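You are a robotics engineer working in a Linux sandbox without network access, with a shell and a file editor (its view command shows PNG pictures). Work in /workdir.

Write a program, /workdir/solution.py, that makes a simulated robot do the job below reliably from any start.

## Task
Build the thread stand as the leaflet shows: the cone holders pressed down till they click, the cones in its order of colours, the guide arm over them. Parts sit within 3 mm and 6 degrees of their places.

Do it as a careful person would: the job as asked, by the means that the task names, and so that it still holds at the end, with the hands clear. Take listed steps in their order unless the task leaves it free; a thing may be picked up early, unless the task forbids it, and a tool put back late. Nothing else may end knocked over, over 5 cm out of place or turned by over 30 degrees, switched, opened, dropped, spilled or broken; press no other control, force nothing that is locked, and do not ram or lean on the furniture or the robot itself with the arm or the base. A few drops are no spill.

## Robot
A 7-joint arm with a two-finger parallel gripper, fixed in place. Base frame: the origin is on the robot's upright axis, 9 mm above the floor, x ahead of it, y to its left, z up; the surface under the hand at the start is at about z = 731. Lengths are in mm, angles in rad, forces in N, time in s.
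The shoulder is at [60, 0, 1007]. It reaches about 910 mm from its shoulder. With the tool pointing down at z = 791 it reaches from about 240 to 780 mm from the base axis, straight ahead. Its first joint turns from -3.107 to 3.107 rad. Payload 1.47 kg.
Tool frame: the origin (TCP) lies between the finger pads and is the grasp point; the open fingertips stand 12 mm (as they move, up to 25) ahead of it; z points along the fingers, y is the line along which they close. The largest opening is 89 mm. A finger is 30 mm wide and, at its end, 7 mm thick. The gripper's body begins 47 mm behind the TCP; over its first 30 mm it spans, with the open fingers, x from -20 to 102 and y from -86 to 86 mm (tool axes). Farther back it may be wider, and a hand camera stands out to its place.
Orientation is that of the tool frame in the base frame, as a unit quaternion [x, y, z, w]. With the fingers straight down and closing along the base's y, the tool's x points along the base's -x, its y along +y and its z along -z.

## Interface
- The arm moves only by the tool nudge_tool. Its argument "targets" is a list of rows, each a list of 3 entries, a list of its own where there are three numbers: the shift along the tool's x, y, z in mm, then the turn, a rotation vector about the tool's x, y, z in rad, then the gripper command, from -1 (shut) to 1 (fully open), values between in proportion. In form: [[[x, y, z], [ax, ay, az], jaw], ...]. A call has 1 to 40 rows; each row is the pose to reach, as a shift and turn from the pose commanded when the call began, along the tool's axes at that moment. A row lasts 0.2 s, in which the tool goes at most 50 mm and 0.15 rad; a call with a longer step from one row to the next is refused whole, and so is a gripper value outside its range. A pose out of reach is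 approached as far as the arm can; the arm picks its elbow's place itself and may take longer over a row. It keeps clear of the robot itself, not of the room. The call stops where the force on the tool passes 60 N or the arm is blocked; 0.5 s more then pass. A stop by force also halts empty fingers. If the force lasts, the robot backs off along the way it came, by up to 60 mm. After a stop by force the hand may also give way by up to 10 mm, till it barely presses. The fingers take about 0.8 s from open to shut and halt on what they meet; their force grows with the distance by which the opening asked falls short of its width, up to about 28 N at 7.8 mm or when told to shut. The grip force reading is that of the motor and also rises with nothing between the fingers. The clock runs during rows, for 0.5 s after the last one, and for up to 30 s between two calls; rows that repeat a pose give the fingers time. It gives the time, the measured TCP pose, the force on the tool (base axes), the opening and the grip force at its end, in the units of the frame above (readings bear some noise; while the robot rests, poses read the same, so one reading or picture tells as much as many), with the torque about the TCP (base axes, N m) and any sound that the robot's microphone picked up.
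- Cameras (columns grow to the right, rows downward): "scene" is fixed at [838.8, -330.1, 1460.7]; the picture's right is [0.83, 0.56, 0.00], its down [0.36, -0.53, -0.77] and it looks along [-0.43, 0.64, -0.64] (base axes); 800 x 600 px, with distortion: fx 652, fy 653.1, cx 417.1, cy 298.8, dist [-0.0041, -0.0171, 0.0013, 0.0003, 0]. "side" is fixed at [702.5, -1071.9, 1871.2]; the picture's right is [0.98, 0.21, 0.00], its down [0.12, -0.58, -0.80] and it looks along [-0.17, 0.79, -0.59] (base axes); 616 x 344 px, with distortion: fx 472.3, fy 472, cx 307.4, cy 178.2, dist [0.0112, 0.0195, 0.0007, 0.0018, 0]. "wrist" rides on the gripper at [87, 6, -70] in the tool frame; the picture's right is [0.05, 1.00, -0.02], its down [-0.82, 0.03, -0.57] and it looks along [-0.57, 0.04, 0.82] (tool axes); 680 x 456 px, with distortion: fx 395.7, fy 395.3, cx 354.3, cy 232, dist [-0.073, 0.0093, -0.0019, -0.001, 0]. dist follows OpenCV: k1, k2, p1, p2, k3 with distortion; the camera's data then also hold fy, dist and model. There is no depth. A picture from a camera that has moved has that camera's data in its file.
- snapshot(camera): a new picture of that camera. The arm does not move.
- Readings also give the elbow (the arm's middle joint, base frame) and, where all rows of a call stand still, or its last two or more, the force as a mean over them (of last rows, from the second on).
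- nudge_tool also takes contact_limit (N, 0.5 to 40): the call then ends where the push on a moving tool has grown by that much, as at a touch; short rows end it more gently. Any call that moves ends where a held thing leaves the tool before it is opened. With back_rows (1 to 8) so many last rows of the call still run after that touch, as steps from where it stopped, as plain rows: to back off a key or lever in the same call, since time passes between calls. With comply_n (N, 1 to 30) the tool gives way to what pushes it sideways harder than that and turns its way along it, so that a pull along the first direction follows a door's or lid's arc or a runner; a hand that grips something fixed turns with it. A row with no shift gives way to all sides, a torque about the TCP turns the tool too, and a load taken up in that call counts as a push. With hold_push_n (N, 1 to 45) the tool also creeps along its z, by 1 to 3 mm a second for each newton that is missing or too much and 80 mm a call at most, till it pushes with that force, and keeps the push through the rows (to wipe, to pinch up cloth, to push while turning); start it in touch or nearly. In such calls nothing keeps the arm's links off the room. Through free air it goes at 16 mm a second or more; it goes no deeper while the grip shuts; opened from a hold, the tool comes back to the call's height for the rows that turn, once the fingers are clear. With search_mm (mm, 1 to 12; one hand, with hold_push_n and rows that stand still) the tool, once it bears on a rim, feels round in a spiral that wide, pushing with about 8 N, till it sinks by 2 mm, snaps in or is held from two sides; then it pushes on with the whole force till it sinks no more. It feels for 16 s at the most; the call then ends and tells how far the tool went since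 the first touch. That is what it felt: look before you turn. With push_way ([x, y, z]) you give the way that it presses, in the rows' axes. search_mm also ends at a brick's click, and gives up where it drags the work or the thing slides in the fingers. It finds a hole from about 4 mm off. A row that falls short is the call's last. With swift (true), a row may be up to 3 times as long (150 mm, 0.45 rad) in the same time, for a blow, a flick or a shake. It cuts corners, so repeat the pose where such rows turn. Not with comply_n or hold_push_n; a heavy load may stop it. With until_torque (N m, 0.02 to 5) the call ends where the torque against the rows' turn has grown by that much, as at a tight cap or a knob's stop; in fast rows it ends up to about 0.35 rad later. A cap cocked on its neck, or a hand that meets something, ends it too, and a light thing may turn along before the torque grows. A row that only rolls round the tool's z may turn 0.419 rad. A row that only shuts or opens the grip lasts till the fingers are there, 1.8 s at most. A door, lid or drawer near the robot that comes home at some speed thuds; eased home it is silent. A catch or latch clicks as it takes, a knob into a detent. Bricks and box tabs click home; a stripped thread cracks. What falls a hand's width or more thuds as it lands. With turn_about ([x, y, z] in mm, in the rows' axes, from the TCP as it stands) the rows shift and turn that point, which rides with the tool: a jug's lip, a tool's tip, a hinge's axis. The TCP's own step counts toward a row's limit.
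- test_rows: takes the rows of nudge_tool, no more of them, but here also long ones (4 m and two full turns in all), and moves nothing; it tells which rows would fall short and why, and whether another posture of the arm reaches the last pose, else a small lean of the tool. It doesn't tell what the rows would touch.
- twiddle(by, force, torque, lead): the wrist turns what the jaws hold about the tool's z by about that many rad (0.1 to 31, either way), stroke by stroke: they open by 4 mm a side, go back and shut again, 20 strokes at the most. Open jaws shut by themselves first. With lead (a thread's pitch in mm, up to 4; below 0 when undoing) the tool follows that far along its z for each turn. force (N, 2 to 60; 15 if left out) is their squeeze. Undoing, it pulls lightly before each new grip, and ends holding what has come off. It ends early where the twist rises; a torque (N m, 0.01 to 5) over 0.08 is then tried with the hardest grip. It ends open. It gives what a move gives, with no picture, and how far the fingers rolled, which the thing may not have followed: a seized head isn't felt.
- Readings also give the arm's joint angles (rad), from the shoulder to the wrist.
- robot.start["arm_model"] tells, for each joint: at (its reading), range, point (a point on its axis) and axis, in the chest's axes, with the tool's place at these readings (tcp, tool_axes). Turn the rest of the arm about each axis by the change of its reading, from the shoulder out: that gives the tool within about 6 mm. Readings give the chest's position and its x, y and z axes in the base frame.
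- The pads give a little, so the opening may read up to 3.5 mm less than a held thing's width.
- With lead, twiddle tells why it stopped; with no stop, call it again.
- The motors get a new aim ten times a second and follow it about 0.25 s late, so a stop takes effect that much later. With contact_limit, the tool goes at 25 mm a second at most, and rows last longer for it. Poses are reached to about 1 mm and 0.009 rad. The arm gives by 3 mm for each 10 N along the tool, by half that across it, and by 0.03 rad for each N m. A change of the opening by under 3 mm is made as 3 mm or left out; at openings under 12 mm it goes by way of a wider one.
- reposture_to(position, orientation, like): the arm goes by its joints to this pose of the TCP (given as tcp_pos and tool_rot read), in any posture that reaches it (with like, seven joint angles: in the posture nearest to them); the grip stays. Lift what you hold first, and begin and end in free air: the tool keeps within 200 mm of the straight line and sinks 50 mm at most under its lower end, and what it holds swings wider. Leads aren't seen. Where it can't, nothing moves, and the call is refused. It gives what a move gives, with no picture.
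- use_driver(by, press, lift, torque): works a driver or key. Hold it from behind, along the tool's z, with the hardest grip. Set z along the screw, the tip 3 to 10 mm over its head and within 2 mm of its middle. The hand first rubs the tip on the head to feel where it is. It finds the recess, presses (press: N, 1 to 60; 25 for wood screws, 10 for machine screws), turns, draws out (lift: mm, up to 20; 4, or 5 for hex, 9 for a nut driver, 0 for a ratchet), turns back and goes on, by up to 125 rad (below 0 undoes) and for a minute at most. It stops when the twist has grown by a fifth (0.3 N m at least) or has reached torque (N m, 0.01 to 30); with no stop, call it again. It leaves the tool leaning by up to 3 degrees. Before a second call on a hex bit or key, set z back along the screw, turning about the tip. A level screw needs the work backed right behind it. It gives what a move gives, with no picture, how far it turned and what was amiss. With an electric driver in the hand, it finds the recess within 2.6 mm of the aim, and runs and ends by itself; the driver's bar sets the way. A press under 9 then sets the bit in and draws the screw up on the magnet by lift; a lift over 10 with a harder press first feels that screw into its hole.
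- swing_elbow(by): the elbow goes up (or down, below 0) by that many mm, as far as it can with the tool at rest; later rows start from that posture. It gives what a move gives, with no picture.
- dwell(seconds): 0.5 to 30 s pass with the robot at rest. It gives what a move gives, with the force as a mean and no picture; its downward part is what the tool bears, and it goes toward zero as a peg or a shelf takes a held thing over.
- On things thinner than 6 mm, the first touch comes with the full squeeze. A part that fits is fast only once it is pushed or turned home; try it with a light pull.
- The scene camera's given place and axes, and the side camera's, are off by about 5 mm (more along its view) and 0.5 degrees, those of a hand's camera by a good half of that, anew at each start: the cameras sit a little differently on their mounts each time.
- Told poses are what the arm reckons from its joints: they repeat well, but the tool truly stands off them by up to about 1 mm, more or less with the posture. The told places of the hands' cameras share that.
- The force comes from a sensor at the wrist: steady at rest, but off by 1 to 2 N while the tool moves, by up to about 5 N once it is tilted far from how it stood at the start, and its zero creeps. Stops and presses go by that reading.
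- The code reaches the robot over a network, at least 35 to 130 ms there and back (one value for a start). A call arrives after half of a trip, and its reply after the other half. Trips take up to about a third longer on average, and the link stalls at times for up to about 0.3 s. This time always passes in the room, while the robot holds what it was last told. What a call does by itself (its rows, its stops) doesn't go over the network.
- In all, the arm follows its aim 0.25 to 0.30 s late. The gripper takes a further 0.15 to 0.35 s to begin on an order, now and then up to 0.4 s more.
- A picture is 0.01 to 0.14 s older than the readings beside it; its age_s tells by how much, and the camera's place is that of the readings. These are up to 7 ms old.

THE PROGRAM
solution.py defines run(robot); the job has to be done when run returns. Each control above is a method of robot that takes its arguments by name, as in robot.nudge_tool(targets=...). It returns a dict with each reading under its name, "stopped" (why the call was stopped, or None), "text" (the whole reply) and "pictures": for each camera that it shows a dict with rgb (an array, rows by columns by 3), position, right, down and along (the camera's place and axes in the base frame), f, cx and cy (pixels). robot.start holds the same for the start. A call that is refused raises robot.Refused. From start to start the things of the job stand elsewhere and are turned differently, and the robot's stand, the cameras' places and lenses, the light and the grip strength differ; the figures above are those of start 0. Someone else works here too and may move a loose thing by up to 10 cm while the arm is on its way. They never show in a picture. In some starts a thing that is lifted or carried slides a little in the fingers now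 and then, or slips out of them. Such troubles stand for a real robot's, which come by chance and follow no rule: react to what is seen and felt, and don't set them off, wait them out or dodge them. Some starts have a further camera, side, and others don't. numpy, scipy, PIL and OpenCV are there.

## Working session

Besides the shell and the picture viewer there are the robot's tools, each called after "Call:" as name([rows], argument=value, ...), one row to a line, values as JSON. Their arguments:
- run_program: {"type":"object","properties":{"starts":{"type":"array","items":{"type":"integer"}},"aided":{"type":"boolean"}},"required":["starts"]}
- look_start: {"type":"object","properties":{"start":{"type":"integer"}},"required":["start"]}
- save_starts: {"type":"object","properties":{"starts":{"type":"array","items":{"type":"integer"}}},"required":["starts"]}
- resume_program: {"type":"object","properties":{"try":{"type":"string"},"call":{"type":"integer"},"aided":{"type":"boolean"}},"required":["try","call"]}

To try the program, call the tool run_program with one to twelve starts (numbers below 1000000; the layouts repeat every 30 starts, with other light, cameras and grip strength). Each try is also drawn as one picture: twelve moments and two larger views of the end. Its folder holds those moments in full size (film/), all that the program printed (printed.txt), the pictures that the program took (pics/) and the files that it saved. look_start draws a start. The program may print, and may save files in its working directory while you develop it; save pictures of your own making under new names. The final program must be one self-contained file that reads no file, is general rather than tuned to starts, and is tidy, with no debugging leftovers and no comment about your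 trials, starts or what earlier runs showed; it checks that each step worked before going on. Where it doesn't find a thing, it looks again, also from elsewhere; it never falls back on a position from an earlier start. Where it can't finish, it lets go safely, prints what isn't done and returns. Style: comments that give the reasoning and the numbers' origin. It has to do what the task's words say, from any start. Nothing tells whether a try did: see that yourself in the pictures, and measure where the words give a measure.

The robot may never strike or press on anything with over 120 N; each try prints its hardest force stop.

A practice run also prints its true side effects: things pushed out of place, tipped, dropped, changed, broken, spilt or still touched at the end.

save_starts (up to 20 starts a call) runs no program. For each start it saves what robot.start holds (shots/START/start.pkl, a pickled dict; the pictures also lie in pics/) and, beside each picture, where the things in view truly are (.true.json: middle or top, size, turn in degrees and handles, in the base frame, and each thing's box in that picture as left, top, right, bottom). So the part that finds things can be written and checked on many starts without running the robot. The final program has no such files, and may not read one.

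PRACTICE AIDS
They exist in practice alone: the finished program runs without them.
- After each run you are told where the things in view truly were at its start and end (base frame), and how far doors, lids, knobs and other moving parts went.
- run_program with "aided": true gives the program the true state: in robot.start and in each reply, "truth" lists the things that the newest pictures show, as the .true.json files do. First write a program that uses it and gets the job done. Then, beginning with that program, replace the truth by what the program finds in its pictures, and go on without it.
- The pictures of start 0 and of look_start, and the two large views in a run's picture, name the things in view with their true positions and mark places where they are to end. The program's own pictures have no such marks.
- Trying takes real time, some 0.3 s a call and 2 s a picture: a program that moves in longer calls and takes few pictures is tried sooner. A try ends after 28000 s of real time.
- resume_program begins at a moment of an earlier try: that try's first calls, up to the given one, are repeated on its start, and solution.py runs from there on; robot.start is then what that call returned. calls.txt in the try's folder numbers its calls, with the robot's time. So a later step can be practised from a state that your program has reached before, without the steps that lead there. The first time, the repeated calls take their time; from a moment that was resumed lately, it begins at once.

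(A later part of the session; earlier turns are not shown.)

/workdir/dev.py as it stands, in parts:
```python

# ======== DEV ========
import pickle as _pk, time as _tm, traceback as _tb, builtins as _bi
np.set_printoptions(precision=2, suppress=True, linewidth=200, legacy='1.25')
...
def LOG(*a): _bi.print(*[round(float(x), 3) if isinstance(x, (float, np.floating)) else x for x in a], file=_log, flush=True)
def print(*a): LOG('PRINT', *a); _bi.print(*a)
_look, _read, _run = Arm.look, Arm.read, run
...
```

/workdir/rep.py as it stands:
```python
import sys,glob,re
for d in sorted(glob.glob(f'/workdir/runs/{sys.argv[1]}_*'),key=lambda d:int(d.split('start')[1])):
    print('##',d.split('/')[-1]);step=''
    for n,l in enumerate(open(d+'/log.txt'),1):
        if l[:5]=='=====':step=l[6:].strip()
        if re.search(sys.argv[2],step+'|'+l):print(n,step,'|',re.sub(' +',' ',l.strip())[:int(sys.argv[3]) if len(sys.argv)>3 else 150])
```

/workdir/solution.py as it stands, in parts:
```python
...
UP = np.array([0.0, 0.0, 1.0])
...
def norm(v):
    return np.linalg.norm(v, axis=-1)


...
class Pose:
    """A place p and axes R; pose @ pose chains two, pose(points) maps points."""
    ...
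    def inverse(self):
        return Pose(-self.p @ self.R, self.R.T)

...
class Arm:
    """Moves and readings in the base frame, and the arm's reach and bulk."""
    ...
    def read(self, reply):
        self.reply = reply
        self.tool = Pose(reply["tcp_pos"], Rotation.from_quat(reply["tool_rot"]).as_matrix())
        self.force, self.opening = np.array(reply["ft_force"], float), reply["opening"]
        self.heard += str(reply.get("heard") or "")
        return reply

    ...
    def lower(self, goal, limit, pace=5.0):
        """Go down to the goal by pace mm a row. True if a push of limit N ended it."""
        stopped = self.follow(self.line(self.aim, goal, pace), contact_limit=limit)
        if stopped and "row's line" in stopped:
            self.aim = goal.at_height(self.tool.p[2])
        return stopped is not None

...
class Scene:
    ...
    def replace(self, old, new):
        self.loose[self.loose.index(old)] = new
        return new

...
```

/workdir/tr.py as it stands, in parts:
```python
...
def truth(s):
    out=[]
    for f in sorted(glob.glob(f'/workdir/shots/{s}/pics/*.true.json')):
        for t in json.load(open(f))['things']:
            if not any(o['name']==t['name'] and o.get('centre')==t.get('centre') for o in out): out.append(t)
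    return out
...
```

```bash
cd /workdir && cat src/80_job.py
```

```text
# ---------------------------------------------------------------- the job

class Job:
    def __init__(self, robot):
        self.arm, self.scene = Arm(robot), None
        # The scene camera is aimed at the work; the task gives the bench's height to about 1 cm.
        camera = robot.start["pictures"]["scene"]
        eye, along = np.array(camera["position"]), np.array(camera["along"])
        self.middle = eye + along * (740 - eye[2]) / along[2]

    # ---- looking

    def look(self):
        view = self.arm.look()
        view.paint = paints(view, self.tint)
        return view

    def travel(self, goal, least_height=OVER_ALL):
        # A load goes slower, so that it isn't thrown far should it slip.
        step = 28.0 if self.scene.held else 45.0
        self.arm.glide(self.plan.route(goal, least_height, step), step)
        self.arm.raise_elbow()

    def rise(self):
        """Up to where the joints may swing the hand freely, well above the mast."""
        if self.scene:
            self.travel(self.plan.raised(self.arm.aim, 370))
        else:
            self.arm.shift(max(0, self.middle[2] + 390 - self.arm.aim.p[2]) * UP)

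    def overview(self, round_=0):
        """Five pictures that cover the bench; each round takes them from other places."""
        arm, views = self.arm, []
        self.rise()
        for offset in np.linspace(-0.9, 0.9, 5):
            azimuth = arm.azimuth(self.middle) + offset + (0, 0.22, -0.22)[round_ % 3]
            radius = 420 + 100 * offset ** 2 + (0, 90, -50)[round_ % 3]
            # A lean of 0.55 rad points the camera nearly straight down.
            arm.repose(Pose(arm.place(radius, azimuth, self.middle[2] + 540),
                            hand_axes(azimuth, 0.55)))
            views.append(arm.look())
        self.tint = bench_tint(views, self.middle)
        for view in views:
            view.paint = paints(view, self.tint)
        return views

    def survey(self):
        """Find the base, the leaflet and the parts, and calibrate the camera on the base."""
        views = []
        for round_ in range(3):
            views += self.overview(round_)
            top = find_top(views, self.middle)
            base = find_base(views, self.middle[2], lambda point: within(top, point) > 0)
            if base is None:
                continue
            self.scene = scene = Scene(top, base)
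            self.plan = Planner(self.arm, scene)
            scene.leaflet = find_leaflet(views, base.pose([0, 260, 0]), base.pose.yaw)
            scene.take_stock(views)
            if scene.leaflet and not any(map(scene.lacking, COUNT)):
                break
        if not self.scene or not self.scene.leaflet or self.scene.lacking("mast"):
            raise Trouble("the pictures don't show the base, the leaflet and the mast")
        close = []
        for spin, lean, height in ((0, 0.45, 230), (1.5, 0.15, 200), (0, 0, 160), (-1.5, 0.15, 200),
                                   (1.0, 0.3, 300), (-1.0, 0.3, 300)):
            goal = Pose(scene.base.pose([0, 20, height]),
                        hand_axes(scene.base.pose.yaw + np.pi / 2 + spin, lean))
            room = self.arm.room(goal, WIDE_OPEN, scene.obstacles(), scene.floor)
            if len(close) < 4 and self.arm.reaches(goal) and room > 25:
                self.travel(goal)
                close.append(self.look())
        scene.base = calibrate(scene.base, close, self.arm.mount)
        LOG("CALIB", scene.base.pose.p, scene.base.scale, np.array([support(scene.base, [v]) for v in close]), self.arm.mount)
        for view in views:
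            view.remount(self.arm.mount)
        scene.loose = []
        scene.take_stock(views)
        scene.measure_stock(views)
        [REC(v, b) for v in views for b in scene.bodies()]

    def read_order(self):
        """The cones' order on the leaflet, which has to read the same from two places."""
        leaflet, readings = self.scene.leaflet, []
        heading = leaflet.pose.yaw + np.pi / 2
        for aside, back, height in ((0, 250, 400), (-90, 220, 370), (-150, 200, 340),
                                    (60, 280, 420), (-60, 180, 330)):
            place = leaflet.pose([aside, 0, 0]) - back * level(heading) + height * UP
            self.travel(self.plan.raised(Pose(place, hand_axes(heading, 1.1)), 0))
            view = self.look()
            page = find_leaflet([view], leaflet.pose.p, leaflet.pose.yaw, coarse=False) or leaflet
            readings.append(read_leaflet(view, page))
            LOG("ORDER", readings[-1]); REC(view, page)
            if readings[-1] and readings.count(readings[-1]) == 2:
                return readings[-1]
        if sum(r is not None for r in readings) == 1:
            return next(filter(None, readings))
        raise Trouble("the cones' order can't be read from the leaflet")

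    def look_round(self, point, round_=0):
        """Look at the place from two sides, and find anew all that lacks."""
        arm, scene, views = self.arm, self.scene, []
        radius = np.clip(arm.radius(point) - 30, 330, 680)
        for side in (-1, 1):
            aside, out = (90 * side, 0) if round_ % 2 == 0 else (0, 80 * side)
            azimuth = arm.azimuth(point) + aside / radius
            goal = Pose(arm.place(radius + out, azimuth, scene.floor + 330),
                        hand_axes(azimuth, 0.5 - out / 400))
            while arm.room(goal, WIDE_OPEN, scene.obstacles(), scene.floor) < 30:
                goal = goal.shifted(20 * UP)
            self.travel(self.plan.raised(goal, 0))
            views.append(self.look())
        self.update(views)

    def update(self, views):
        scene = self.scene
        scene.forget_gone(views)
        for kind in filter(scene.lacking, PAINT.keys() & COUNT.keys()):
            part = find_anew(views, scene.model(kind), scene.on_bench, scene.bodies())
            LOG("ANEW", kind, part and (part.middle(), part.pose.tilt)); [REC(v, part) for v in views]
            scene.loose += [part] if part else []
        if scene.lacking("mast") and scene.of_kind("rest"):
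            scene.loose.append(scene.mast_in_rest())

    def seek(self, kind, point):
        """Look for a part round this place, then all over the bench."""
        for round_ in range(2):
            self.look_round(point, round_)
            if not self.scene.lacking(kind):
                return
            self.update(self.overview(round_))
            if not self.scene.lacking(kind):
                return

    # ---- taking and letting go

    def choose(self, kind, slot):
        """The part that is best to take, its goals, and whether they are its seat."""
        parts, goals = self.scene.of_kind(kind), self.plan.seat_goals(kind, slot)
        costs = [(self.plan.grasp(part, goals) or [np.inf])[0] for part in parts]
        if min(costs, default=np.inf) < np.inf:
            return parts[int(np.argmin(costs))], goals, True
        for part in parts:
            for goals in self.plan.stopovers(part):
                if self.plan.grasp(part, goals):
                    return part, goals, False
        raise Trouble("it lies where the hand can't take it" if parts else "no picture shows it")

    def pick(self, part, goals):
        """Look at the part from above and again between the fingers, then take it."""
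        arm, scene, plan = self.arm, self.scene, self.plan
        top = part.corners()[:, 2].max() - scene.floor
        self.travel(plan.raised(plan.grasp(part, goals)[1], max(OVER_ALL, top + 45)))
        view = self.look()
        part = scene.sight(part, view, 9)
        if scene.forget_gone([view]):
            raise Trouble("the picture shows that something near it has moved")
        grasp = plan.grasp(part, goals)
        if not grasp:
            raise Trouble("there is no room for the hand")
        tool, width = grasp[1], grip_width(part)
        LOG("GRASP", part.kind, arm.coordinates(tool), grasp[0])
        arm.set_opening(width + 18)
        self.travel(plan.raised(tool, top + 15), top + 15)
        if arm.lower(tool, 6) and arm.tool.p[2] > tool.p[2] + 2:
            raise Trouble("the fingers met something on their way down")
        view = self.look()
        part = scene.sight(part, view, 4)
        scene.loose.remove(part)
        if scene.stands(part) and part.kind != "mast":
            # Its apparent size here, at a known height, later tells how far it has slid.
            part = refine(part, [view], [2, 2, 0, 0, 0, 0.03 * (part.kind in SYMMETRY), 0.02])
        if part.kind == "cushion":
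            self.squeeze(width)
        else:
            arm.grip(0)
        LOG("GRIP", width, arm.opening)
        least = 0.35 * width if part.kind == "cushion" else width - 6
        if not least < arm.opening < width + 6 or arm.reply["grasp_force"] < 1.5:
            raise Lost(f"the fingers closed to {arm.opening:.0f} mm, not on its {width:.0f} mm")
        scene.held = plan.in_hand(part, view.tool)

    def squeeze(self, width):
        """Close on foam, whose firmness is unknown, till it pushes back with 5 N."""
        for share in (0.8, 0.68, 0.56, 0.45, 0.3):
            self.arm.grip(share * width)
            if self.arm.reply["grasp_force"] > 5:
                return

    def let_go(self, clear):
        """Open a little, as neighbours stand close, and rise till the hand is this high."""
        arm = self.arm
        arm.grip(grip_width(self.scene.held) + 12)
        self.scene.held = None
        arm.glide([arm.aim.shifted(20 * UP), self.plan.raised(arm.aim.shifted(20 * UP), clear)], 30)
        arm.set_opening(WIDE_OPEN)

    def aim_at(self, goals):
        setting = self.plan.setting(self.scene.held, goals, self.scene.obstacles())
        if not setting:
            raise Trouble("as it sits in the fingers, the hand has no room to put it down")
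        return setting

    def set_down(self, goals):
        """Put the held part on the bench, by touch, and look at how it came to rest."""
        arm, scene = self.arm, self.scene
        tool, _ = self.aim_at(goals)
        self.travel(tool.shifted(40 * UP), 60)
        with contextlib.suppress(Trouble):
            scene.sight_held(self.look())
            tool, _ = self.aim_at(goals)
        self.travel(tool.shifted(20 * UP), 20)
        arm.lower(tool.shifted(-2 * UP), 3, 2.0)
        self.let_go(OVER_ALL)
        self.look_round(tool.p)

    # ---- putting a part in its place

    def thread(self, slot):
        """Bring the held part over its pin or hole and 10 mm on. Gives the setting's plan."""
        arm, scene, kind = self.arm, self.scene, self.scene.held.kind
        stroke = scene.stroke(kind)
        tool, drop = self.aim_at(self.plan.seat_goals(kind, slot))
        for attempt in range(4):
            self.travel(tool.shifted((stroke + 22) * UP), 60)
            view = self.look()
            scene.sight_stand(view, scene.sight_held(view))
            tool, drop = self.aim_at(self.plan.seat_goals(kind, slot))
            if norm(turn_of(tool.R @ arm.aim.R.T)) > 0.15:
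                continue     # it hangs differently at the new lean, so look again from there
            arm.glide([tool.shifted((stroke + 12) * UP), tool.shifted((stroke + 5) * UP)])
            # The chamfers take up 2 mm; pushing the arm aside by that much takes about 10 N.
            entered = tool.shifted((stroke - 10) * UP)
            if not arm.lower(entered, 10, 1.5):
                return tool, drop
            LOG("RIM", arm.tool.p[2] - tool.p[2] - stroke)
            if arm.tool.p[2] < entered.p[2] + 5:
                return tool, drop
            arm.shift(15 * UP)
        raise Trouble("it bears on something instead of sliding on")

    def press_till_click(self, home):
        """Press on past home, where the arm's give turns each 3 mm into 10 N, up to about 50 N."""
        arm = self.arm
        for beyond in (4, 8, 12, 16, 20, 24):
            stopped = arm.follow(arm.line(arm.aim, home.shifted(-beyond * UP), 1.2))
            LOG("PRESS", beyond, arm.tool.p - home.p, arm.force, arm.heard)
            if stopped or self.clicked():
                break
        arm.follow([arm.aim.at_height(arm.tool.p[2])])

    def clicked(self):
        return "snap" in self.arm.heard or "click" in self.arm.heard

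    def insert(self, slot):
        arm, scene, kind = self.arm, self.scene, self.scene.held.kind
        tool, drop = self.thread(slot)
        if drop:
            arm.lower(tool.shifted(drop * UP), 12)
        elif kind == "holder":
            # Its catch begins to bear 13 mm above the seat.
            arm.lower(tool.shifted(16 * UP), 15)
            self.press_till_click(tool)
        else:
            arm.lower(tool.shifted(8 * UP), 15)
            arm.lower(tool.shifted(-10 * UP), 12, 1.2)
        LOG("OVER SEAT", arm.tool.p - tool.p, drop)
        top = scene.seat(kind, slot).p[2] + HEIGHT[kind] * scene.base.scale - scene.floor
        self.let_go(max(top + 30, OVER_ALL))

    def press_from_above(self, kind, slot, height):
        """Push down a part that sits too high, with the fingertips on either side of its pin."""
        arm, seat = self.arm, self.scene.seat(kind, slot)
        gap = {"mast": 0, "guide": 0, "holder": 14, "dish": 48}.get(kind, 18)
        top = seat.p + HEIGHT[kind] * self.scene.base.scale * UP
        home = Pose(top + tip_ahead(gap) * UP, hand_axes(seat.yaw + np.pi / 2))
        self.travel(self.plan.raised(home.shifted((height + 25) * UP), OVER_ALL))
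        arm.grip(gap)
        arm.lower(home.shifted((height + 3) * UP), 10)
        if kind == "holder":
            self.press_till_click(home)
        else:
            arm.lower(home.shifted(-5 * UP), 15, 1.2)
        arm.glide([self.plan.raised(home.shifted(40 * UP), OVER_ALL)], 30)
        arm.grip(WIDE_OPEN)

    def is_seated(self, kind, slot):
        """Whether the part is seen in its place, if need be after pressing it down."""
        scene = self.scene
        for attempt in range(3):
            height = scene.height_over_seat(kind, slot, self.look())
            if height is None:
                return False
            if height < 3 and (kind != "holder" or self.clicked()):
                seat = scene.base.pose.inverse() @ scene.seat(kind, slot)
                scene.built.append(Body(kind, seat, scene.base.scale))
                return True
            if attempt < 2:
                self.press_from_above(kind, slot, height)
        raise Stuck(f"it stays {height:.0f} mm above its seat" if height >= 3 else
                    "no click was heard")

    def recover(self, kind, slot, trouble):
        """Get the hand free and empty, and find out where things are now."""
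        arm, scene = self.arm, self.scene
        where = arm.tool.p
        if isinstance(trouble, Lost) or arm.reply["grasp_force"] < 1 or arm.opening < 5:
            scene.held = None
        if scene.held:
            arm.shift(scene.stroke(kind) * UP)
            part = scene.held.moved(arm.tool @ scene.held.pose)
            self.set_down([goal for goals in self.plan.stopovers(part) for goal in goals])
            return False
        arm.grip(max(arm.opening, grip_width(scene.model(kind)) + 12))
        arm.glide([self.plan.raised(arm.aim.shifted(40 * UP), OVER_ALL)], 30)
        arm.set_opening(WIDE_OPEN)
        if norm((where - scene.seat(kind, slot).p)[:2]) < 40 and self.is_seated(kind, slot):
            return True
        self.seek(kind, where)
        return False

    def mount(self, kind, slot):
        """Put one part in its place, starting over after each mishap."""
        trouble = None
        self.arm.heard = ""
        for _ in range(10):
            try:
                if trouble and self.recover(kind, slot, trouble):
                    return
                trouble = None
                part, goals, direct = self.choose(kind, slot)
                self.pick(part, goals)
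                if not direct:
                    self.set_down(goals)
                    continue
                self.insert(slot)
                if self.is_seated(kind, slot):
                    return
                raise Lost("the picture doesn't show it in its place")
            except Trouble as error:
                trouble = error
                print(f"{NAME[kind]}: {trouble}")
        raise Stuck(trouble or "it can't be brought to its seat")


def run(robot):
    job = Job(robot)
    job.survey()
    order = job.read_order()
    steps = [(kind, slot) for kind in ("dish", "cushion", "holder") for slot in (-1, 0, 1)]
    steps += list(zip(order, (-1, 0, 1))) + [("mast", 0), ("guide", 0)]
    for kind, slot in steps:
        LOG("=====", kind, slot)
        job.mount(kind, slot)
    job.rise()
```

```bash
cd /workdir && python3 rep.py 014 'cushion.*\|(GRIP|HELD|RIM|PRINT|PLACED|OVER SEAT|BASE|GRASP)' 140 | head -120
```

```text
## 014_start9
154 cushion -1 | GRASP cushion [641.03 0.33 768.49 0. 0. 0. ] 0.0
163 cushion -1 | GRIP 50.264 30.0
166 cushion -1 | PRINT cushion: it slipped out of the fingers
184 cushion -1 | GRASP cushion [381.58 -0.26 768.49 0. 0. -0.52] 0.262
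190 cushion -1 | PRINT cushion: the picture no longer shows the cushion where it was
210 cushion -1 | GRASP cushion [424.79 -0.12 768.49 0. 0. 0. ] 0.0
220 cushion -1 | GRIP 50.264 26.5
224 cushion -1 | HELD [-0.94 0.49 24.11] [0.31 0.49 0.36] [0.14 0.46 0. ] 0.603
225 cushion -1 | BASE [ 0.34 -2.52 0. ] 0.421 0.616
228 cushion -1 | RIM 0.267
233 cushion -1 | HELD [-0.49 0.3 23.3 ] [ 0.46 -0.18 -0.81] [0.1 0.35 0. ] 0.689
234 cushion -1 | BASE [-0.23 0.1 0. ] -0.065 0.598
237 cushion -1 | RIM 0.878
242 cushion -1 | HELD [ 0.26 0.24 21.87] [ 0.75 -0.06 -1.43] [-0.14 0.77 0. ] 0.79
243 cushion -1 | BASE [0.16 0.18 0. ] 0.031 0.612
246 cushion -1 | RIM 0.392
251 cushion -1 | HELD [ 1.08 0.27 20.21] [ 0.81 0.03 -1.66] [-0.44 2.57 -0.01] 0.801
252 cushion -1 | BASE [ 0.12 -0.25 0. ] 0.062 0.585
255 cushion -1 | RIM 0.926
257 cushion -1 | PRINT cushion: it bears on something instead of sliding on
263 cushion -1 | HELD [ 0.1 0.36 19.74] [-0.98 0.09 -0.48] [-0.2 1.45 0. ] 0.725
283 cushion -1 | GRASP cushion [650.05 0.27 768.49 0. 0. -0. ] 0.0
293 cushion -1 | GRIP 50.264 26.0
297 cushion -1 | HELD [ 0.07 0.22 23.6 ] [ 1.84 0.22 -0.36] [-0. 0.96 0. ] 0.772
298 cushion -1 | BASE [0.01 0.2 0. ] -0.101 0.605
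301 cushion -1 | RIM 1.762
306 cushion -1 | HELD [ 0.26 0.21 23.37] [ 0.18 -0.01 -0.23] [ 0.04 -0.08 -0. ] 0.766
307 cushion -1 | BASE [-0.31 -0.22 0. ] 0.11 0.581
310 cushion -1 | RIM 0.491
315 cushion -1 | HELD [ 0.51 0.28 22.94] [ 0.26 0.06 -0.43] [0.39 0.49 0. ] 0.712
316 cushion -1 | BASE [ 0.23 -0.05 0. ] -0.101 0.581
319 cushion -1 | RIM 1.218
324 cushion -1 | HELD [ 0.6 0.24 22.81] [ 0.09 -0.04 -0.14] [ 0.31 -0.15 0. ] 0.727
325 cushion -1 | BASE [ 0.1 -0.13 0. ] 0.014 0.634
328 cushion -1 | RIM 0.755
330 cushion -1 | PRINT cushion: it bears on something instead of sliding on
335 cushion -1 | HELD [ 0.45 0.25 22.93] [-0.15 0.01 0.12] [ 0.35 -0.26 -0. ] 0.762
355 cushion -1 | GRASP cushion [650.17 0.26 768.49 0. 0. -0. ] 0.0
363 cushion -1 | GRIP 50.264 28.3
366 cushion -1 | PRINT cushion: it slipped out of the fingers
382 cushion -1 | GRASP cushion [648.26 0.25 768.49 0. 0. 0. ] 0.0
389 cushion -1 | GRIP 50.264 45.6
394 cushion -1 | HELD [ 1.88 0.25 21.27] [ 2.82 0.25 -1.54] [ 0.22 1.27 -0. ] 0.699
395 cushion -1 | BASE [0.3 0.39 0. ] -0.205 0.592
399 cushion -1 | PRINT cushion: it slipped out of the fingers
403 cushion -1 | PLACED cushion [ 0.26 -0.37 0.33] 0.233 0.901 0.967
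409 cushion 0 | GRASP cushion [551.71 -0.1 768.49 0. 0. -1.31] 0.654
419 cushion 0 | GRIP 50.264 26.0
423 cushion 0 | HELD [ 1.21 0.25 22.6 ] [ 2.5 0.25 -0.85] [-0.1 1.48 -0. ] 0.767
424 cushion 0 | BASE [0.14 1.36 0. ] -0.692 0.555
427 cushion 0 | RIM 2.039
432 cushion 0 | HELD [ 1.04 0.29 22.73] [-0.17 0.05 0.13] [-0.22 -0.08 -0. ] 0.736
433 cushion 0 | BASE [ 0.15 -0.11 0. ] -0.089 0.552
436 cushion 0 | RIM -0.883
441 cushion 0 | HELD [ 0.5 0.34 19.75] [-0.54 0.05 -2.98] [-0.34 0.11 -0. ] 0.713
442 cushion 0 | BASE [-0.04 0.21 0. ] 0.046 0.553
445 cushion 0 | RIM 1.507
450 cushion 0 | HELD [ 0.93 0.38 19.4 ] [ 0.43 0.03 -0.34] [-0.28 0.25 0. ] 0.709
451 cushion 0 | BASE [ 0.36 -0.32 0. ] -0.011 0.557
454 cushion 0 | RIM 1.636
456 cushion 0 | PRINT cushion: it bears on something instead of sliding on
463 cushion 0 | HELD [ 0.26 0.37 16.77] [-0.67 -0. -2.64] [-0.02 -0.61 -0. ] 0.709
489 cushion 0 | GRASP cushion [650.63 -1.08 768.49 0. 0. -0. ] 0.0
499 cushion 0 | GRIP 50.264 25.6
504 cushion 0 | HELD [ 1.17 0.33 16.27] [ 2.34 0.33 -7.11] [-0.09 0.9 0. ] 0.712
505 cushion 0 | BASE [-0.23 0.39 0. ] -0.046 0.531
508 cushion 0 | RIM 1.874
513 cushion 0 | HELD [ 1.66 0.32 15.88] [ 0.5 -0. -0.39] [-0.1 0.35 -0. ] 0.725
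514 cushion 0 | BASE [-0.01 -0.34 0. ] 0.039 0.548
517 cushion 0 | RIM 2.25
522 cushion 0 | HELD [ 1.66 0.35 15.86] [-0. 0.02 -0.02] [-0.07 0.04 0. ] 0.73
523 cushion 0 | BASE [0.09 0.21 0. ] -0.024 0.549
526 cushion 0 | RIM 2.171
531 cushion 0 | HELD [ 1.76 0.35 15.77] [ 0.1 -0. -0.08] [-0.08 0.08 -0. ] 0.737
532 cushion 0 | BASE [-0.03 -0.05 0. ] -0.026 0.535
535 cushion 0 | RIM 2.449
537 cushion 0 | PRINT cushion: it bears on something instead of sliding on
542 cushion 0 | HELD [ 1.14 0.35 12.4 ] [-0.62 0.01 -3.37] [ 0.04 -0.63 0. ] 0.657
566 cushion 0 | GRASP cushion [649.12 -1.08 768.49 0. 0. 0. ] 0.0
574 cushion 0 | GRIP 50.264 35.9
577 cushion 0 | PRINT cushion: it slipped out of the fingers
597 cushion 0 | GRASP cushion [645.55 -1.09 768.49 0. 0. 0. ] 0.0
607 cushion 0 | GRIP 50.264 25.6
612 cushion 0 | HELD [ 0.46 0.27 24.14] [2.26 0.27 0.57] [-0.13 1.09 -0. ] 0.785
613 cushion 0 | BASE [-0.03 -0.05 0. ] 0.096 0.568
616 cushion 0 | RIM 1.819
621 cushion 0 | HELD [ 1.13 0.29 23.52] [ 0.67 0.02 -0.62] [-0.05 0.52 0. ] 0.775
622 cushion 0 | BASE [ 0.08 -0.04 0. ] 0.001 0.542
625 cushion 0 | RIM 2.422
630 cushion 0 | HELD [ 1.28 0.31 23.37] [ 0.15 0.03 -0.14] [-0.07 0.11 0. ] 0.764
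631 cushion 0 | BASE [-0.07 0.13 0. ] -0.085 0.553
634 cushion 0 | RIM 2.461
639 cushion 0 | HELD [ 1.25 0.32 23.36] [-0.03 0.01 -0.02] [-0.09 -0. 0. ] 0.761
640 cushion 0 | BASE [ 0.08 -0.18 0. ] 0.056 0.55
643 cushion 0 | RIM 2.578
645 cushion 0 | PRINT cushion: it bears on something instead of sliding on
651 cushion 0 | HELD [ 0.72 0.32 23.82] [-0.53 0. 0.46] [-0.08 -0.27 0. ] 0.782
674 cushion 0 | GRASP cushion [648.85 -1.08 768.49 0. 0. -0. ] 0.0
684 cushion 0 | GRIP 50.264 26.0
689 cushion 0 | HELD [ 0.02 0.24 23.65] [ 1.8 0.24 -0.13] [-0.15 1.19 -0. ] 0.764
690 cushion 0 | BASE [-0.33 0.42 0. ] -0.037 0.551
693 cushion 0 | RIM 0.315
698 cushion 0 | HELD [ 0.42 0.3 22.82] [ 0.4 0.07 -0.83] [0.53 0.4 0. ] 0.711
699 cushion 0 | BASE [ 0.2 -0.48 0. ] 0.021 0.537
702 cushion 0 | RIM 1.843
707 cushion 0 | HELD [ 0.56 0.26 22.7 ] [ 0.14 -0.05 -0.12] [ 0.47 -0.03 -0. ] 0.738
708 cushion 0 | BASE [-0.24 -0.16 0. ] 0.035 0.56
711 cushion 0 | RIM 1.864
716 cushion 0 | HELD [ 0.44 0.24 22.79] [-0.12 -0.01 0.09] [ 0.21 -0.08 -0. ] 0.764
717 cushion 0 | BASE [0.12 0.23 0. ] 0.005 0.565
720 cushion 0 | RIM 0.581
722 cushion 0 | PRINT cushion: it bears on something instead of sliding on
728 cushion 0 | HELD [ 0.2 0.23 22.95] [-0.24 -0.01 0.16] [ 0.3 -0.22 0. ] 0.769
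754 cushion 0 | GRASP cushion [650.71 -1.08 768.49 0. 0. 0. ] 0.0
763 cushion 0 | GRIP 50.264 32.3
766 cushion 0 | PRINT cushion: it slipped out of the fingers
787 cushion 0 | GRASP cushion [648.54 -1.08 768.49 0. 0. -0. ] 0.0
796 cushion 0 | GRIP 50.264 32.3
801 cushion 0 | HELD [ 1.41 0.29 21.78] [ 3.79 0.29 -1.45] [-0.21 1.99 -0.01] 0.742
```

```bash
cd /workdir && sed -n '154,170p;210,223p;355,404p' runs/014_start9/log.txt | sed 's/  */ /g' | cut -c1-220
```

```text
GRASP cushion [641.03 0.33 768.49 0. 0. 0. ] 0.0
ROUTE 24.689 27.663
 147.8 glide<travel<pick<mount [666.1 210.3 793.1] F [-0.4 0. -0.1] op 68.5 0.0 q3 0.3 
 149.6 lower<pick<mount [665.9 209.5 768.5] F [-0.3 0. -0.1] op 68.5 0.0 q3 0.3 
 VIEW 24 pick<mount
SIGHT cushion [664.25 209.72 744.39] [-1.37 -0.47 0. ] yaw 0.0 tilt 0.0 sup 0.858 col 1.0
 152.3 grip<squeeze<pick<mount [665.9 209.7 768.1] F [-0.3 -0.1 0.1] op 44.1 2.1 q3 0.3 stopped in row 3: the held thing left the tool; the 
 153.8 grip<squeeze<pick<mount [666. 210. 769.2] F [0.1 0.2 1.9] op 34.0 2.4 q3 0.3 
 155.9 grip<squeeze<pick<mount [665.7 210.2 769.3] F [-0.5 0.1 1.9] op 30.0 9.7 q3 0.3 
GRIP 50.264 30.0
ROUTE 110 20.644
 160.7 glide<travel<thread<insert<mou [593.7 -79.2 881.8] F [-0.4 0.3 0. ] op 37.2 0.1 q3 -0.1 stopped in row 21: the held thing left the tool; the
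PRINT cushion: it slipped out of the fingers
 162.5 grip<recover<mount [593.7 -79.2 881.7] F [-0.3 0.2 0. ] op 61.9 0.0 q3 -0.1 
 164.3 glide<recover<mount [593.9 -79.1 921.9] F [-0.3 0.1 -0.1] op 61.9 0.0 q3 -0.1 
ROUTE 135.0 60.0
 168.6 glide<travel<look_round<seek<r [ 542.7 -162.6 1074.2] F [-1.7 -0.4 -0.8] op 88.8 0.0 q3 -0.2 
GRASP cushion [424.79 -0.12 768.49 0. 0. 0. ] 0.0
ROUTE 24.689 25.644
 194.7 glide<travel<pick<mount [481.1 -52.8 793.6] F [-0.3 0. 0.2] op 68.0 0.0 q3 -0.1 
 196.5 lower<pick<mount [482.1 -52.2 768.8] F [-0.5 0. -0.1] op 68.0 0.0 q3 -0.1 
 VIEW 32 pick<mount
SIGHT cushion [480.48 -52.73 744.39] [-1.02 -0.05 0. ] yaw 0.0 tilt 0.0 sup 0.862 col 1.0
 198.7 grip<squeeze<pick<mount [481.7 -52.2 769.2] F [-0.2 0. 1.8] op 40.3 1.5 q3 -0.1 
 200.3 grip<squeeze<pick<mount [481.5 -52.2 769.2] F [-0.8 0.1 1.5] op 31.9 3.7 q3 -0.1 
 202.5 grip<squeeze<pick<mount [481.9 -52.6 769. ] F [-1. -0.9 2.5] op 29.6 3.2 q3 -0.1 
 204.9 grip<squeeze<pick<mount [481.8 -52.2 769.1] F [-0.6 0.1 3.2] op 26.5 13.2 q3 -0.1 
GRIP 50.264 26.5
ROUTE 110 20.055
 210.4 glide<travel<thread<insert<mou [ 558. -134.5 881.6] F [-0.4 0.1 -0.1] op 26.5 13.4 q3 -0.3 
 VIEW 33 thread<insert<mount
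GRASP cushion [650.17 0.26 768.49 0. 0. -0. ] 0.0
ROUTE 24.689 27.663
 339.5 glide<travel<pick<mount [688. 169.6 794. ] F [-0.5 0. 0. ] op 68.5 0.1 q3 0.1 
 341.3 lower<pick<mount [688.1 169.2 768.4] F [-0.5 0.1 0. ] op 68.5 0.0 q3 0.1 
 VIEW 50 pick<mount
SIGHT cushion [686.68 168.94 744.39] [-1.07 -0.41 0. ] yaw 0.0 tilt 0.0 sup 0.865 col 1.0
 343.3 grip<squeeze<pick<mount [688.8 169.7 770.1] F [0.4 0. 2.3] op 38.4 2.6 q3 0.1 
 345.7 grip<squeeze<pick<mount [688. 169.7 769.6] F [-0.8 -0.4 2.3] op 28.3 11.4 q3 0.1 
GRIP 50.264 28.3
ROUTE 110 20.724
 347.8 glide<travel<thread<insert<mou [681.8 125.2 879.1] F [-0.9 -0.5 -0.6] op 34.4 0.0 q3 0.1 {'heard': 'thud'} stopped in row 8: the held thing left the tool; the 
PRINT cushion: it slipped out of the fingers
 349.4 grip<recover<mount [682.1 124.7 878.9] F [-0.4 -0.1 -0.3] op 62.4 0.1 q3 0.1 
 351.2 glide<recover<mount [681.6 125.5 919.8] F [-0.6 0.2 -0.4] op 62.4 0.0 q3 0.1 
ROUTE 135.0 60.0
 353.9 glide<travel<look_round<seek<r [ 663.6 30.6 1074.3] F [-1.6 -0.1 -1.2] op 88.4 0.0 q3 0.1 
 VIEW 51 look_round<seek<recover<mount
ROUTE 135.0 60.0
 356.4 glide<travel<look_round<seek<r [ 628.6 206.2 1073.9] F [-1.3 0. -1. ] op 88.4 0.1 q3 0.2 
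 VIEW 52 look_round<seek<recover<mount
 anew fit_level 0.874 [688.17 161. 749.24] 0.0 0.779
 anew fit_level 0.739 [688.15 161.01 749.24] 0.0 0.78
ANEW cushion (array([688.15, 161.01, 749.24]), 0.0)
ROUTE 135.0 60.0
 359.4 glide<travel<pick<mount [688.7 161.1 903.9] F [-0.6 0. 0.1] op 88.4 0.0 q3 0.1 
 VIEW 53 pick<mount
SIGHT cushion [687.89 161.36 744.39] [-0.26 0.35 0. ] yaw 0.0 tilt 0.0 sup 0.879 col 0.999
GRASP cushion [648.26 0.25 768.49 0. 0. 0. ] 0.0
ROUTE 24.689 27.663
 361.6 glide<travel<pick<mount [688. 160.7 793.2] F [-0.5 0.1 0. ] op 68.5 0.1 q3 0.1 
 363.5 lower<pick<mount [688.2 160.5 768. ] F [-0.4 0. -0.2] op 68.5 0.1 q3 0.1 
 VIEW 54 pick<mount
SIGHT cushion [687. 161.22 744.39] [-0.89 -0.13 0. ] yaw 0.0 tilt 0.0 sup 0.876 col 0.999
 366.2 grip<squeeze<pick<mount [688.3 160.8 768. ] F [-0.6 0. 0.3] op 45.6 12.7 q3 0.1 stopped in row 3: the held thing left the tool; the 
GRIP 50.264 45.6
ROUTE 110 21.578
 372.4 glide<travel<thread<insert<mou [ 556.9 -136.3 881.7] F [-0.5 -0.1 -0.2] op 40.3 1.5 q3 -0.4 
 miss [-0.73 0.56 1.15]
 VIEW 55 thread<insert<mount
HELD [ 1.88 0.25 21.27] [ 2.82 0.25 -1.54] [ 0.22 1.27 -0. ] 0.699
BASE [0.3 0.39 0. ] -0.205 0.592
 374.5 glide<thread<insert<mount [ 559.4 -134.7 862.3] F [-0.4 0.1 0.1] op 40.3 0.9 q3 -0.4 
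 377.3 lower<thread<insert<mount [ 559.3 -134.8 847.8] F [-0.1 -0.3 -0.1] op 40.3 1.4 q3 -0.4 
 378.4 lower<insert<mount [ 559.3 -134.5 835.8] F [-0.2 -0.1 -0.2] op 40.3 1.9 q3 -0.4 stopped in row 3: the held thing left the tool; the 
PRINT cushion: it slipped out of the fingers
 380.2 grip<recover<mount [ 559.2 -134.5 835.7] F [-0.4 0. -0.1] op 62.4 0.0 q3 -0.4 
 382.2 glide<recover<mount [ 559.5 -134.5 904.6] F [-0.6 0.1 -0.1] op 62.4 0.2 q3 -0.4 
 VIEW 56 is_seated<recover<mount
PLACED cushion [ 0.26 -0.37 0.33] 0.233 0.901 0.967
===== cushion 0
```

```bash
cd /workdir && ls runs; for r in 011 012 013; do python3 rep.py $r 'cushion.*\|(GRIP|RIM|PRINT|PLACED)' 120; done | head -90
```

```text
003_start0
004_start0
004_start13
004_start7
004_start8
005_start0
005_start3
005_start4
006_start0
006_start3
006_start4
007_start0
008_start0
009_start0
010_start0
011_start1
011_start2
011_start20
012_start1
013_start20
014_start10
014_start20
014_start23
014_start9
## 011_start1
143 cushion -1 | GRIP 50.348 45.2
156 cushion -1 | PLACED cushion [-0.18 -0.1 -0.05] 0.1 0.926 0.975
169 cushion 0 | GRIP 50.348 45.2
182 cushion 0 | PLACED cushion [-0.19 0.01 -0.44] 0.119 0.929 0.976
196 cushion 1 | GRIP 50.348 44.9
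210 cushion 1 | PLACED cushion [ 0.15 -0.04 -0.54] 0.086 0.927 0.971
## 011_start2
## 011_start20
151 cushion -1 | GRIP 48.771 41.6
154 cushion -1 | PRINT cushion: it slipped out of the fingers
177 cushion -1 | GRIP 48.771 40.7
178 cushion -1 | PRINT cushion: the fingers closed to 41 mm, not on its 49 mm
201 cushion -1 | GRIP 48.771 39.1
202 cushion -1 | PRINT cushion: the fingers closed to 39 mm, not on its 49 mm
225 cushion -1 | GRIP 48.771 47.6
226 cushion -1 | PRINT cushion: the fingers closed to 48 mm, not on its 49 mm
251 cushion -1 | GRIP 48.771 41.2
252 cushion -1 | PRINT cushion: the fingers closed to 41 mm, not on its 49 mm
277 cushion -1 | GRIP 48.771 40.7
292 cushion -1 | PLACED cushion [ 0.14 0.02 -0.22] 0.154 0.929 0.972
305 cushion 0 | GRIP 48.771 41.6
306 cushion 0 | PRINT cushion: the fingers closed to 42 mm, not on its 49 mm
329 cushion 0 | GRIP 48.771 41.2
343 cushion 0 | PLACED cushion [ 0.27 0.2 -0.44] 0.219 0.918 0.971
356 cushion 1 | GRIP 48.771 40.7
357 cushion 1 | PRINT cushion: the fingers closed to 41 mm, not on its 49 mm
380 cushion 1 | GRIP 48.771 40.7
381 cushion 1 | PRINT cushion: the fingers closed to 41 mm, not on its 49 mm
405 cushion 1 | GRIP 48.771 41.6
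406 cushion 1 | PRINT cushion: the fingers closed to 42 mm, not on its 49 mm
429 cushion 1 | GRIP 48.771 40.7
445 cushion 1 | PLACED cushion [ 0.31 0.06 -2.46] 0.431 0.829 0.974
## 012_start1
## 013_start20
```

```bash
cd /workdir && sed -n '147,157p;273,292p;325,343p' runs/011_start20/log.txt | sed 's/  */ /g' | cut -c1-220; grep -h "left the tool" -r runs/014_start9/calls.txt | head -3; head -5 runs/014_start9/calls.txt; cat runs/013_start20/log.txt | sed 's/  */ /g' | cut -c1-200 | head -50; cat e2.py
```

```text
 141.7 lower<pick<mount [218.6 523.7 775.3] F [-0.5 0. 0.6] op 66.7 0.1 q3 0.1 
 VIEW 25 pick<mount
SIGHT cushion [218.41 524.05 751.3 ] [0.58 0.15 0. ] yaw 0.0 tilt 0.0 sup 0.848 col 0.997
 143.8 grip<pick<mount [218.2 524. 775.7] F [-0.2 0.3 2.1] op 41.6 1.8 q3 0.1 
GRIP 48.771 41.6
ROUTE 110 22.332
 144.9 glide<travel<thread<insert<mou [217.7 524.2 803.8] F [-0.3 0.3 0. ] op 41.2 1.0 q3 0.1 stopped in row 3: the held thing left the tool; the 
PRINT cushion: it slipped out of the fingers
 146.6 grip<recover<mount [217.6 524.1 803.7] F [-0.3 0.1 0.2] op 60.5 0.1 q3 0.1 
 148.8 glide<recover<mount [217.7 524. 911.2] F [-0.1 0.3 0.3] op 60.5 0.1 q3 0.1 
ROUTE 135.0 60.0
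 239.4 lower<pick<mount [459.9 527. 775.9] F [-0.2 0.2 0.8] op 66.7 0.1 q3 0.0 
 VIEW 45 pick<mount
SIGHT cushion [461.2 526.27 751.3 ] [ 0.63 -0.14 0. ] yaw 0.0 tilt 0.0 sup 0.877 col 0.999
 241.6 grip<pick<mount [459.9 527. 776.2] F [-0.7 -0.1 2.5] op 40.7 1.5 q3 0.0 stopped in row 3: the held thing left the tool; the 
GRIP 48.771 40.7
ROUTE 110 21.881
 246.2 glide<travel<thread<insert<mou [380.9 395. 888.2] F [-0.2 0.4 0.9] op 40.7 1.6 q3 -0.2 
 miss [-1.07 0.55 1.61]
 VIEW 46 thread<insert<mount
HELD [ 0.94 0.18 24.74] [0.38 0.18 0.08] [-0.04 0.26 0. ] 0.848
BASE [0.43 0.33 0. ] 0.017 0.717
 248.4 glide<thread<insert<mount [382.4 395.2 869.2] F [-0.5 0.5 0.4] op 40.7 0.6 q3 -0.2 
 251.0 lower<thread<insert<mount [382.2 395. 854.2] F [-0.6 -0.5 1.1] op 40.7 0.9 q3 -0.2 
 253.9 lower<insert<mount [382.3 394.9 800.9] F [-1.2 -1.6 0.4] op 40.7 0.7 q3 -0.2 
 miss [ 0.09 -0.11 -1.38]
OVER SEAT [ 0.09 -0.11 7.62] 9
 255.5 grip<let_go<insert<mount [382.2 395.4 801.7] F [-0.7 0.3 0.5] op 60.7 0.0 q3 -0.2 
 257.8 glide<let_go<insert<mount [382.7 395.4 910.7] F [-0.2 0.2 0.1] op 60.7 0.0 q3 -0.2 
 VIEW 47 is_seated<mount
PLACED cushion [ 0.14 0.02 -0.22] 0.154 0.929 0.972
 285.8 lower<pick<mount [215.6 525.4 775.3] F [-0.4 0.2 0.3] op 66.7 0.1 q3 0.1 
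 VIEW 53 pick<mount
SIGHT cushion [216.11 524.78 751.3 ] [ 0.31 -0.44 0. ] yaw 0.0 tilt 0.0 sup 0.877 col 0.997
 288.0 grip<pick<mount [216. 525.6 776. ] F [-0.6 -0.1 2.6] op 41.2 2.3 q3 0.1 stopped in row 3: the held thing left the tool; the 
GRIP 48.771 41.2
ROUTE 110 22.02
 293.2 glide<travel<thread<insert<mou [459.3 358. 887.5] F [0. 0.4 0.6] op 40.7 1.1 q3 -0.2 
 miss [-0.36 0.12 1.3 ]
 VIEW 54 thread<insert<mount
HELD [ 1.46 0.2 27.39] [1.72 0.2 3.12] [0.31 1.14 0. ] 0.846
BASE [ 0.18 -0.24 0. ] -0.011 0.706
 295.4 glide<thread<insert<mount [459.1 358.8 872.9] F [-0.1 0.1 0.7] op 40.5 0.2 q3 -0.2 
 298.2 lower<thread<insert<mount [458.9 358.7 858.1] F [ 0. -0.1 0.7] op 40.5 0.1 q3 -0.3 
 300.7 lower<insert<mount [458.5 358.5 814.4] F [-0.3 0. 0.4] op 40.5 0.1 q3 -0.2 
OVER SEAT [-0.42 0.04 18.45] 18
 302.3 grip<let_go<insert<mount [458.6 358.5 814.5] F [-0.5 0. 0.2] op 60.5 0.1 q3 -0.2 
 304.6 glide<let_go<insert<mount [458.9 358.5 912.1] F [-0.4 0. 0.1] op 60.5 0.1 q3 -0.3 
 VIEW 55 is_seated<mount
PLACED cushion [ 0.27 0.2 -0.44] 0.219 0.918 0.971
1 1.6 s nudge_tool
2 5.5 s reposture_to
3 5.6 s snapshot
4 7.8 s reposture_to
5 7.8 s snapshot
50 143.5 775.1 [-0.5, 0.1, 0.6] 49.9 0.0 None
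46 144.6 775.4 [-0.5, 0.2, 1.1] 46.0 0.2 None
43 145.8 775.7 [-0.6, 0.2, 1.5] 42.8 1.5 None
40 147.3 775.6 [-0.4, -0.4, 0.9] 40.0 1.3 None
36 148.7 776.0 [-0.4, -0.4, 2.5] 35.6 1.3 None
33 150.2 775.7 [-0.5, -0.4, 3.0] 33.1 2.4 None
30 151.6 775.9 [-0.4, -0.4, 1.5] 29.9 2.7 None
0 153.7 776.1 [-0.5, -0.9, 3.1] 23.9 24.5 None
open 155.5 775.3 [-0.4, 0.1, 0.5] 66.5 0.1 None
41 157.6 775.9 [-0.4, 0.5, 1.5] 40.7 0.7 None
dwell 159.2 775.6 [-0.2, 0.4, 1.2] 41.2 1.3 None
dwell 160.8 775.6 [-0.4, 0.0, 1.0] 41.2 1.7 None
dwell 162.4 775.6 [-0.5, 0.0, 1.1] 40.7 1.1 None
open 164.0 775.6 [-0.3, 0.2, 0.5] 66.7 0.1 None
37 165.9 776.5 [-0.2, 0.5, 2.3] 37.5 1.3 None
dwell 167.5 775.8 [-0.5, 0.0, 1.5] 37.3 1.4 None
dwell 169.1 775.7 [-0.3, -0.1, 1.0] 37.3 1.3 None
real 27.349 cpu 0.382
def run(robot):
    L=lambda t,r: LOG(t,r['time_s'],r['tcp_pos'][2],r['ft_force'],r['opening'],r['grasp_force'],r['stopped'])
    N=lambda rows,**k: robot.nudge_tool(targets=rows,**k)
    Z=[0,0,0]
    for w in (50,46,43,40,36,33,30,0):
        j=2*w/89-1
        L(w,N([[Z,Z,j]]*2))
    L('open',N([[Z,Z,0.5]]*2))
    L(41,N([[Z,Z,2*41/89-1]]*3))
    for i in range(3): L('dwell',robot.dwell(seconds=1))
    L('open',N([[Z,Z,0.5]]*2))
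    L(37,N([[Z,Z,2*37/89-1]]*3))
    for i in range(2): L('dwell',robot.dwell(seconds=1))
```

```bash
cd /workdir && for s in 20 10; do echo "## $s"; grep -h "squeeze<\|slipped\|left the tool" runs/014_start$s/log.txt | sed 's/  */ /g' | awk '{print}' | sed -E 's/\[[^]]*\]//; s/q3 [-0-9.]+//' | cut -c1-120 | head -40; done
```

```text
## 20
 137.6 grip<squeeze<pick<mount  F [-0.3 0.1 1.8] op 39.6 1.0  
 139.8 grip<squeeze<pick<mount  F [-0.4 0. 0. ] op 36.3 8.6  stopped in row 3: the held thing left the tool; the 
 166.2 grip<squeeze<pick<mount  F [-0.2 0.4 1.8] op 39.1 0.6  
 168.4 grip<squeeze<pick<mount  F [-0.3 -0.3 2.7] op 33.6 1.7  
 170.8 grip<squeeze<pick<mount  F [-0.6 0.3 0.4] op 37.3 14.1  
 180.2 lower<thread<insert<mount  F [-1.3 -1.1 0.2] op 27.1 1.4  stopped in row 9: the held thing left the tool; the 
PRINT cushion: it slipped out of the fingers
 232.1 grip<squeeze<pick<mount  F [-0.4 0.2 3.2] op 39.6 1.9  
 234.7 grip<squeeze<pick<mount  F [ 0. -0.1 0.6] op 34.5 4.1  
 236.9 grip<squeeze<pick<mount  F [-0.2 0. 0.6] op 37.5 6.0  
 249.5 lower<thread<insert<mount  F [-0.3 0.1 0.6] op 27.1 0.1  stopped in row 10: the held thing left the tool; the
PRINT cushion: it slipped out of the fingers
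## 10
 146.5 grip<squeeze<pick<mount  F [-0.2 0.4 2.6] op 43.2 2.8  
 148.1 grip<squeeze<pick<mount  F [-0.2 0.1 3.3] op 37.6 6.5  
 153.9 glide<travel<thread<insert<mou  F [-0.2 0. 0. ] op 34.7 0.0  stopped in row 27: the held thing left the tool; the
PRINT cushion: it slipped out of the fingers
 176.8 grip<squeeze<pick<mount  F [-0.2 0.1 2.8] op 43.2 3.5  
 179.0 grip<squeeze<pick<mount  F [0.1 0.3 2.8] op 38.4 6.9  
 228.0 grip<squeeze<pick<mount  F [0. 0.3 2.7] op 43.2 3.6  
 229.6 grip<squeeze<pick<mount  F [-0.1 0.3 4.1] op 38.1 7.2  
 256.7 grip<squeeze<pick<mount  F [0. 0.2 2.7] op 43.2 2.8  
 258.4 grip<squeeze<pick<mount  F [0.1 0.2 3.8] op 38.1 7.2  
```

```bash
cd /workdir && awk '$2>147 && $2<153' runs/014_start9/calls.txt; echo; awk '$2>133 && $2<138' runs/014_start20/calls.txt; grep -n "SIGHT cushion" runs/014_start20/log.txt | head -2; cat tr.py | head -30
cat > e3.py <<'EOF'
def run(robot):
    W=WIDTH
    Z=[0,0,0]
    J=lambda w:max(-1,2*w/89-1)
    tr=[]
    def N(rows,**k):
        r=robot.nudge_tool(targets=rows,**k); tr.append(f"{r['opening']}/{r['grasp_force']}"+('!' if r['stopped'] else ''))
        if r['stopped'] and not tr_once: LOG(r['stopped']); tr_once.append(1)
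        return r
    tr_once=[]
    def where():
        r=robot.snapshot(camera='wrist')
        p=np.array(r['tcp_pos'])
        c=[t for t in r['truth'] if 'cushion' in str(t).lower()]
        return r,c
    r,c=where(); LOG(c[:1], r['truth'] if not c else '')
EOF
cat src/*.py e3.py dev.py > solution.py; sed -i 's/W=WIDTH/W=50.3/' solution.py
```

```text
74 147.8 s nudge_tool
75 149.6 s nudge_tool
76 149.7 s snapshot
77 152.3 s nudge_tool

71 133.9 s nudge_tool
72 135.6 s nudge_tool
73 135.6 s snapshot
74 137.6 s nudge_tool
150:SIGHT cushion [461.43 525.68 751.24] [ 1.47 -0.55  0.  ] yaw 0.0 tilt 0.0 sup 0.892 col 0.999
157:SIGHT cushion [462.23 525.54 751.24] [ 0.79 -0.14  0.  ] yaw 0.0 tilt 0.0 sup 0.815 col 0.998
import json,pickle,glob,numpy as np
def truth(s):
    out=[]
    for f in sorted(glob.glob(f'/workdir/shots/{s}/pics/*.true.json')):
        for t in json.load(open(f))['things']:
            if not any(o['name']==t['name'] and o.get('centre')==t.get('centre') for o in out): out.append(t)
    return out
def start(s): return pickle.load(open(f'/workdir/shots/{s}/start.pkl','rb'))
```

```bash
cd /workdir && python3 -c "
from tr import *
print([t for t in truth(9) if 'cush' in t['name'] or 'foam' in t['name']][:1])"
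cat > e3.py <<'EOF'
def run(robot):
    Z=[0,0,0]
    J=lambda w:max(-1,2*w/89-1)
    tr=[];once=[]
    arm=Arm.__new__(Arm); arm.robot=robot; arm.heard=''; _read(arm,robot.start); home=arm.tool; aim=[home]
    def go(p,w,n=1):
        goal=Pose(p,home.R); s=aim[0].inverse()@goal
        k=max(n,int(np.ceil(norm(s.p)/20)))
        r=robot.nudge_tool(targets=[[(s.p*(i+1)/k).tolist(),Z,J(w)] for i in range(k)]); _read(arm,r)
        aim[0]=Pose(arm.tool.p,home.R) if r['stopped'] and norm(s.p)>0.01 else goal
        tr.append(f"{r['opening']}/{r['grasp_force']}"+('!' if r['stopped'] else ''))
        if r['stopped'] and not once: LOG(r['stopped']); once.append(1)
        return r
    def where():
        r=robot.snapshot(camera='wrist'); T=r['truth']; T=T['things'] if isinstance(T,dict) else T
        c=[t for t in T if 'cushion' in t['name']]
        return min(c,key=lambda t:norm(np.array(t['centre'])-r['tcp_pos']))
    c=where(); W=c['size'][0]; off=home.p-np.array(c['centre']); LOG(c,off)
    for rep in range(3):
      for name,steps in (('d8',[8]),('s8',[1,4.5,8]),('s11',[1,4.5,8,11.5]),('d6',[6])):
        tr.clear()
        c=where(); p=np.array(c['centre'])+off*[0,0,1]
        go(p+25*UP,W+18); go(p,W+18,3)
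        for d in steps: go(p,W-d,2)
        tr.append('|')
        go(p+20*UP,W-d,2)
        for i in range(4): go(p+20*UP+[15*(-1)**i,0,0],W-d,5)
        go(p+20*UP,W-d,3)
        c=where(); LOG(name,' '.join(tr[2:]),np.array(c['centre'])+off*[0,0,1]-arm.tool.p)
        go(p+20*UP,W+18,2); go(p+30*UP,W+18,2)
EOF
cat src/*.py dev.py > solution.py; python3 - <<'EOF'
s=open('/workdir/solution.py').read()
s=s.replace("# ======== DEV ========",open('/workdir/e3.py').read()+"\n# ======== DEV ========")
open('/workdir/solution.py','w').write(s)
EOF
cat > mke.sh <<'EOF'
cd /workdir; cat src/*.py $1 dev.py > solution.py; python3 -m py_compile solution.py
EOF
tail -c 50 src/80_job.py | od -c | tail -3
```

```text
[{'name': 'spool cushion', 'centre': [663.0, 211.0, 749.0], 'size': [50.0, 50.0, 10.0], 'yaw': 157.0, 'tilt': 0, 'foot_top_z': [744.0, 753.0], 'box': [326, 472, 358, 502]}]
0000040   t   )  \n                   j   o   b   .   r   i   s   e   (
0000060   )  \n
0000062
```

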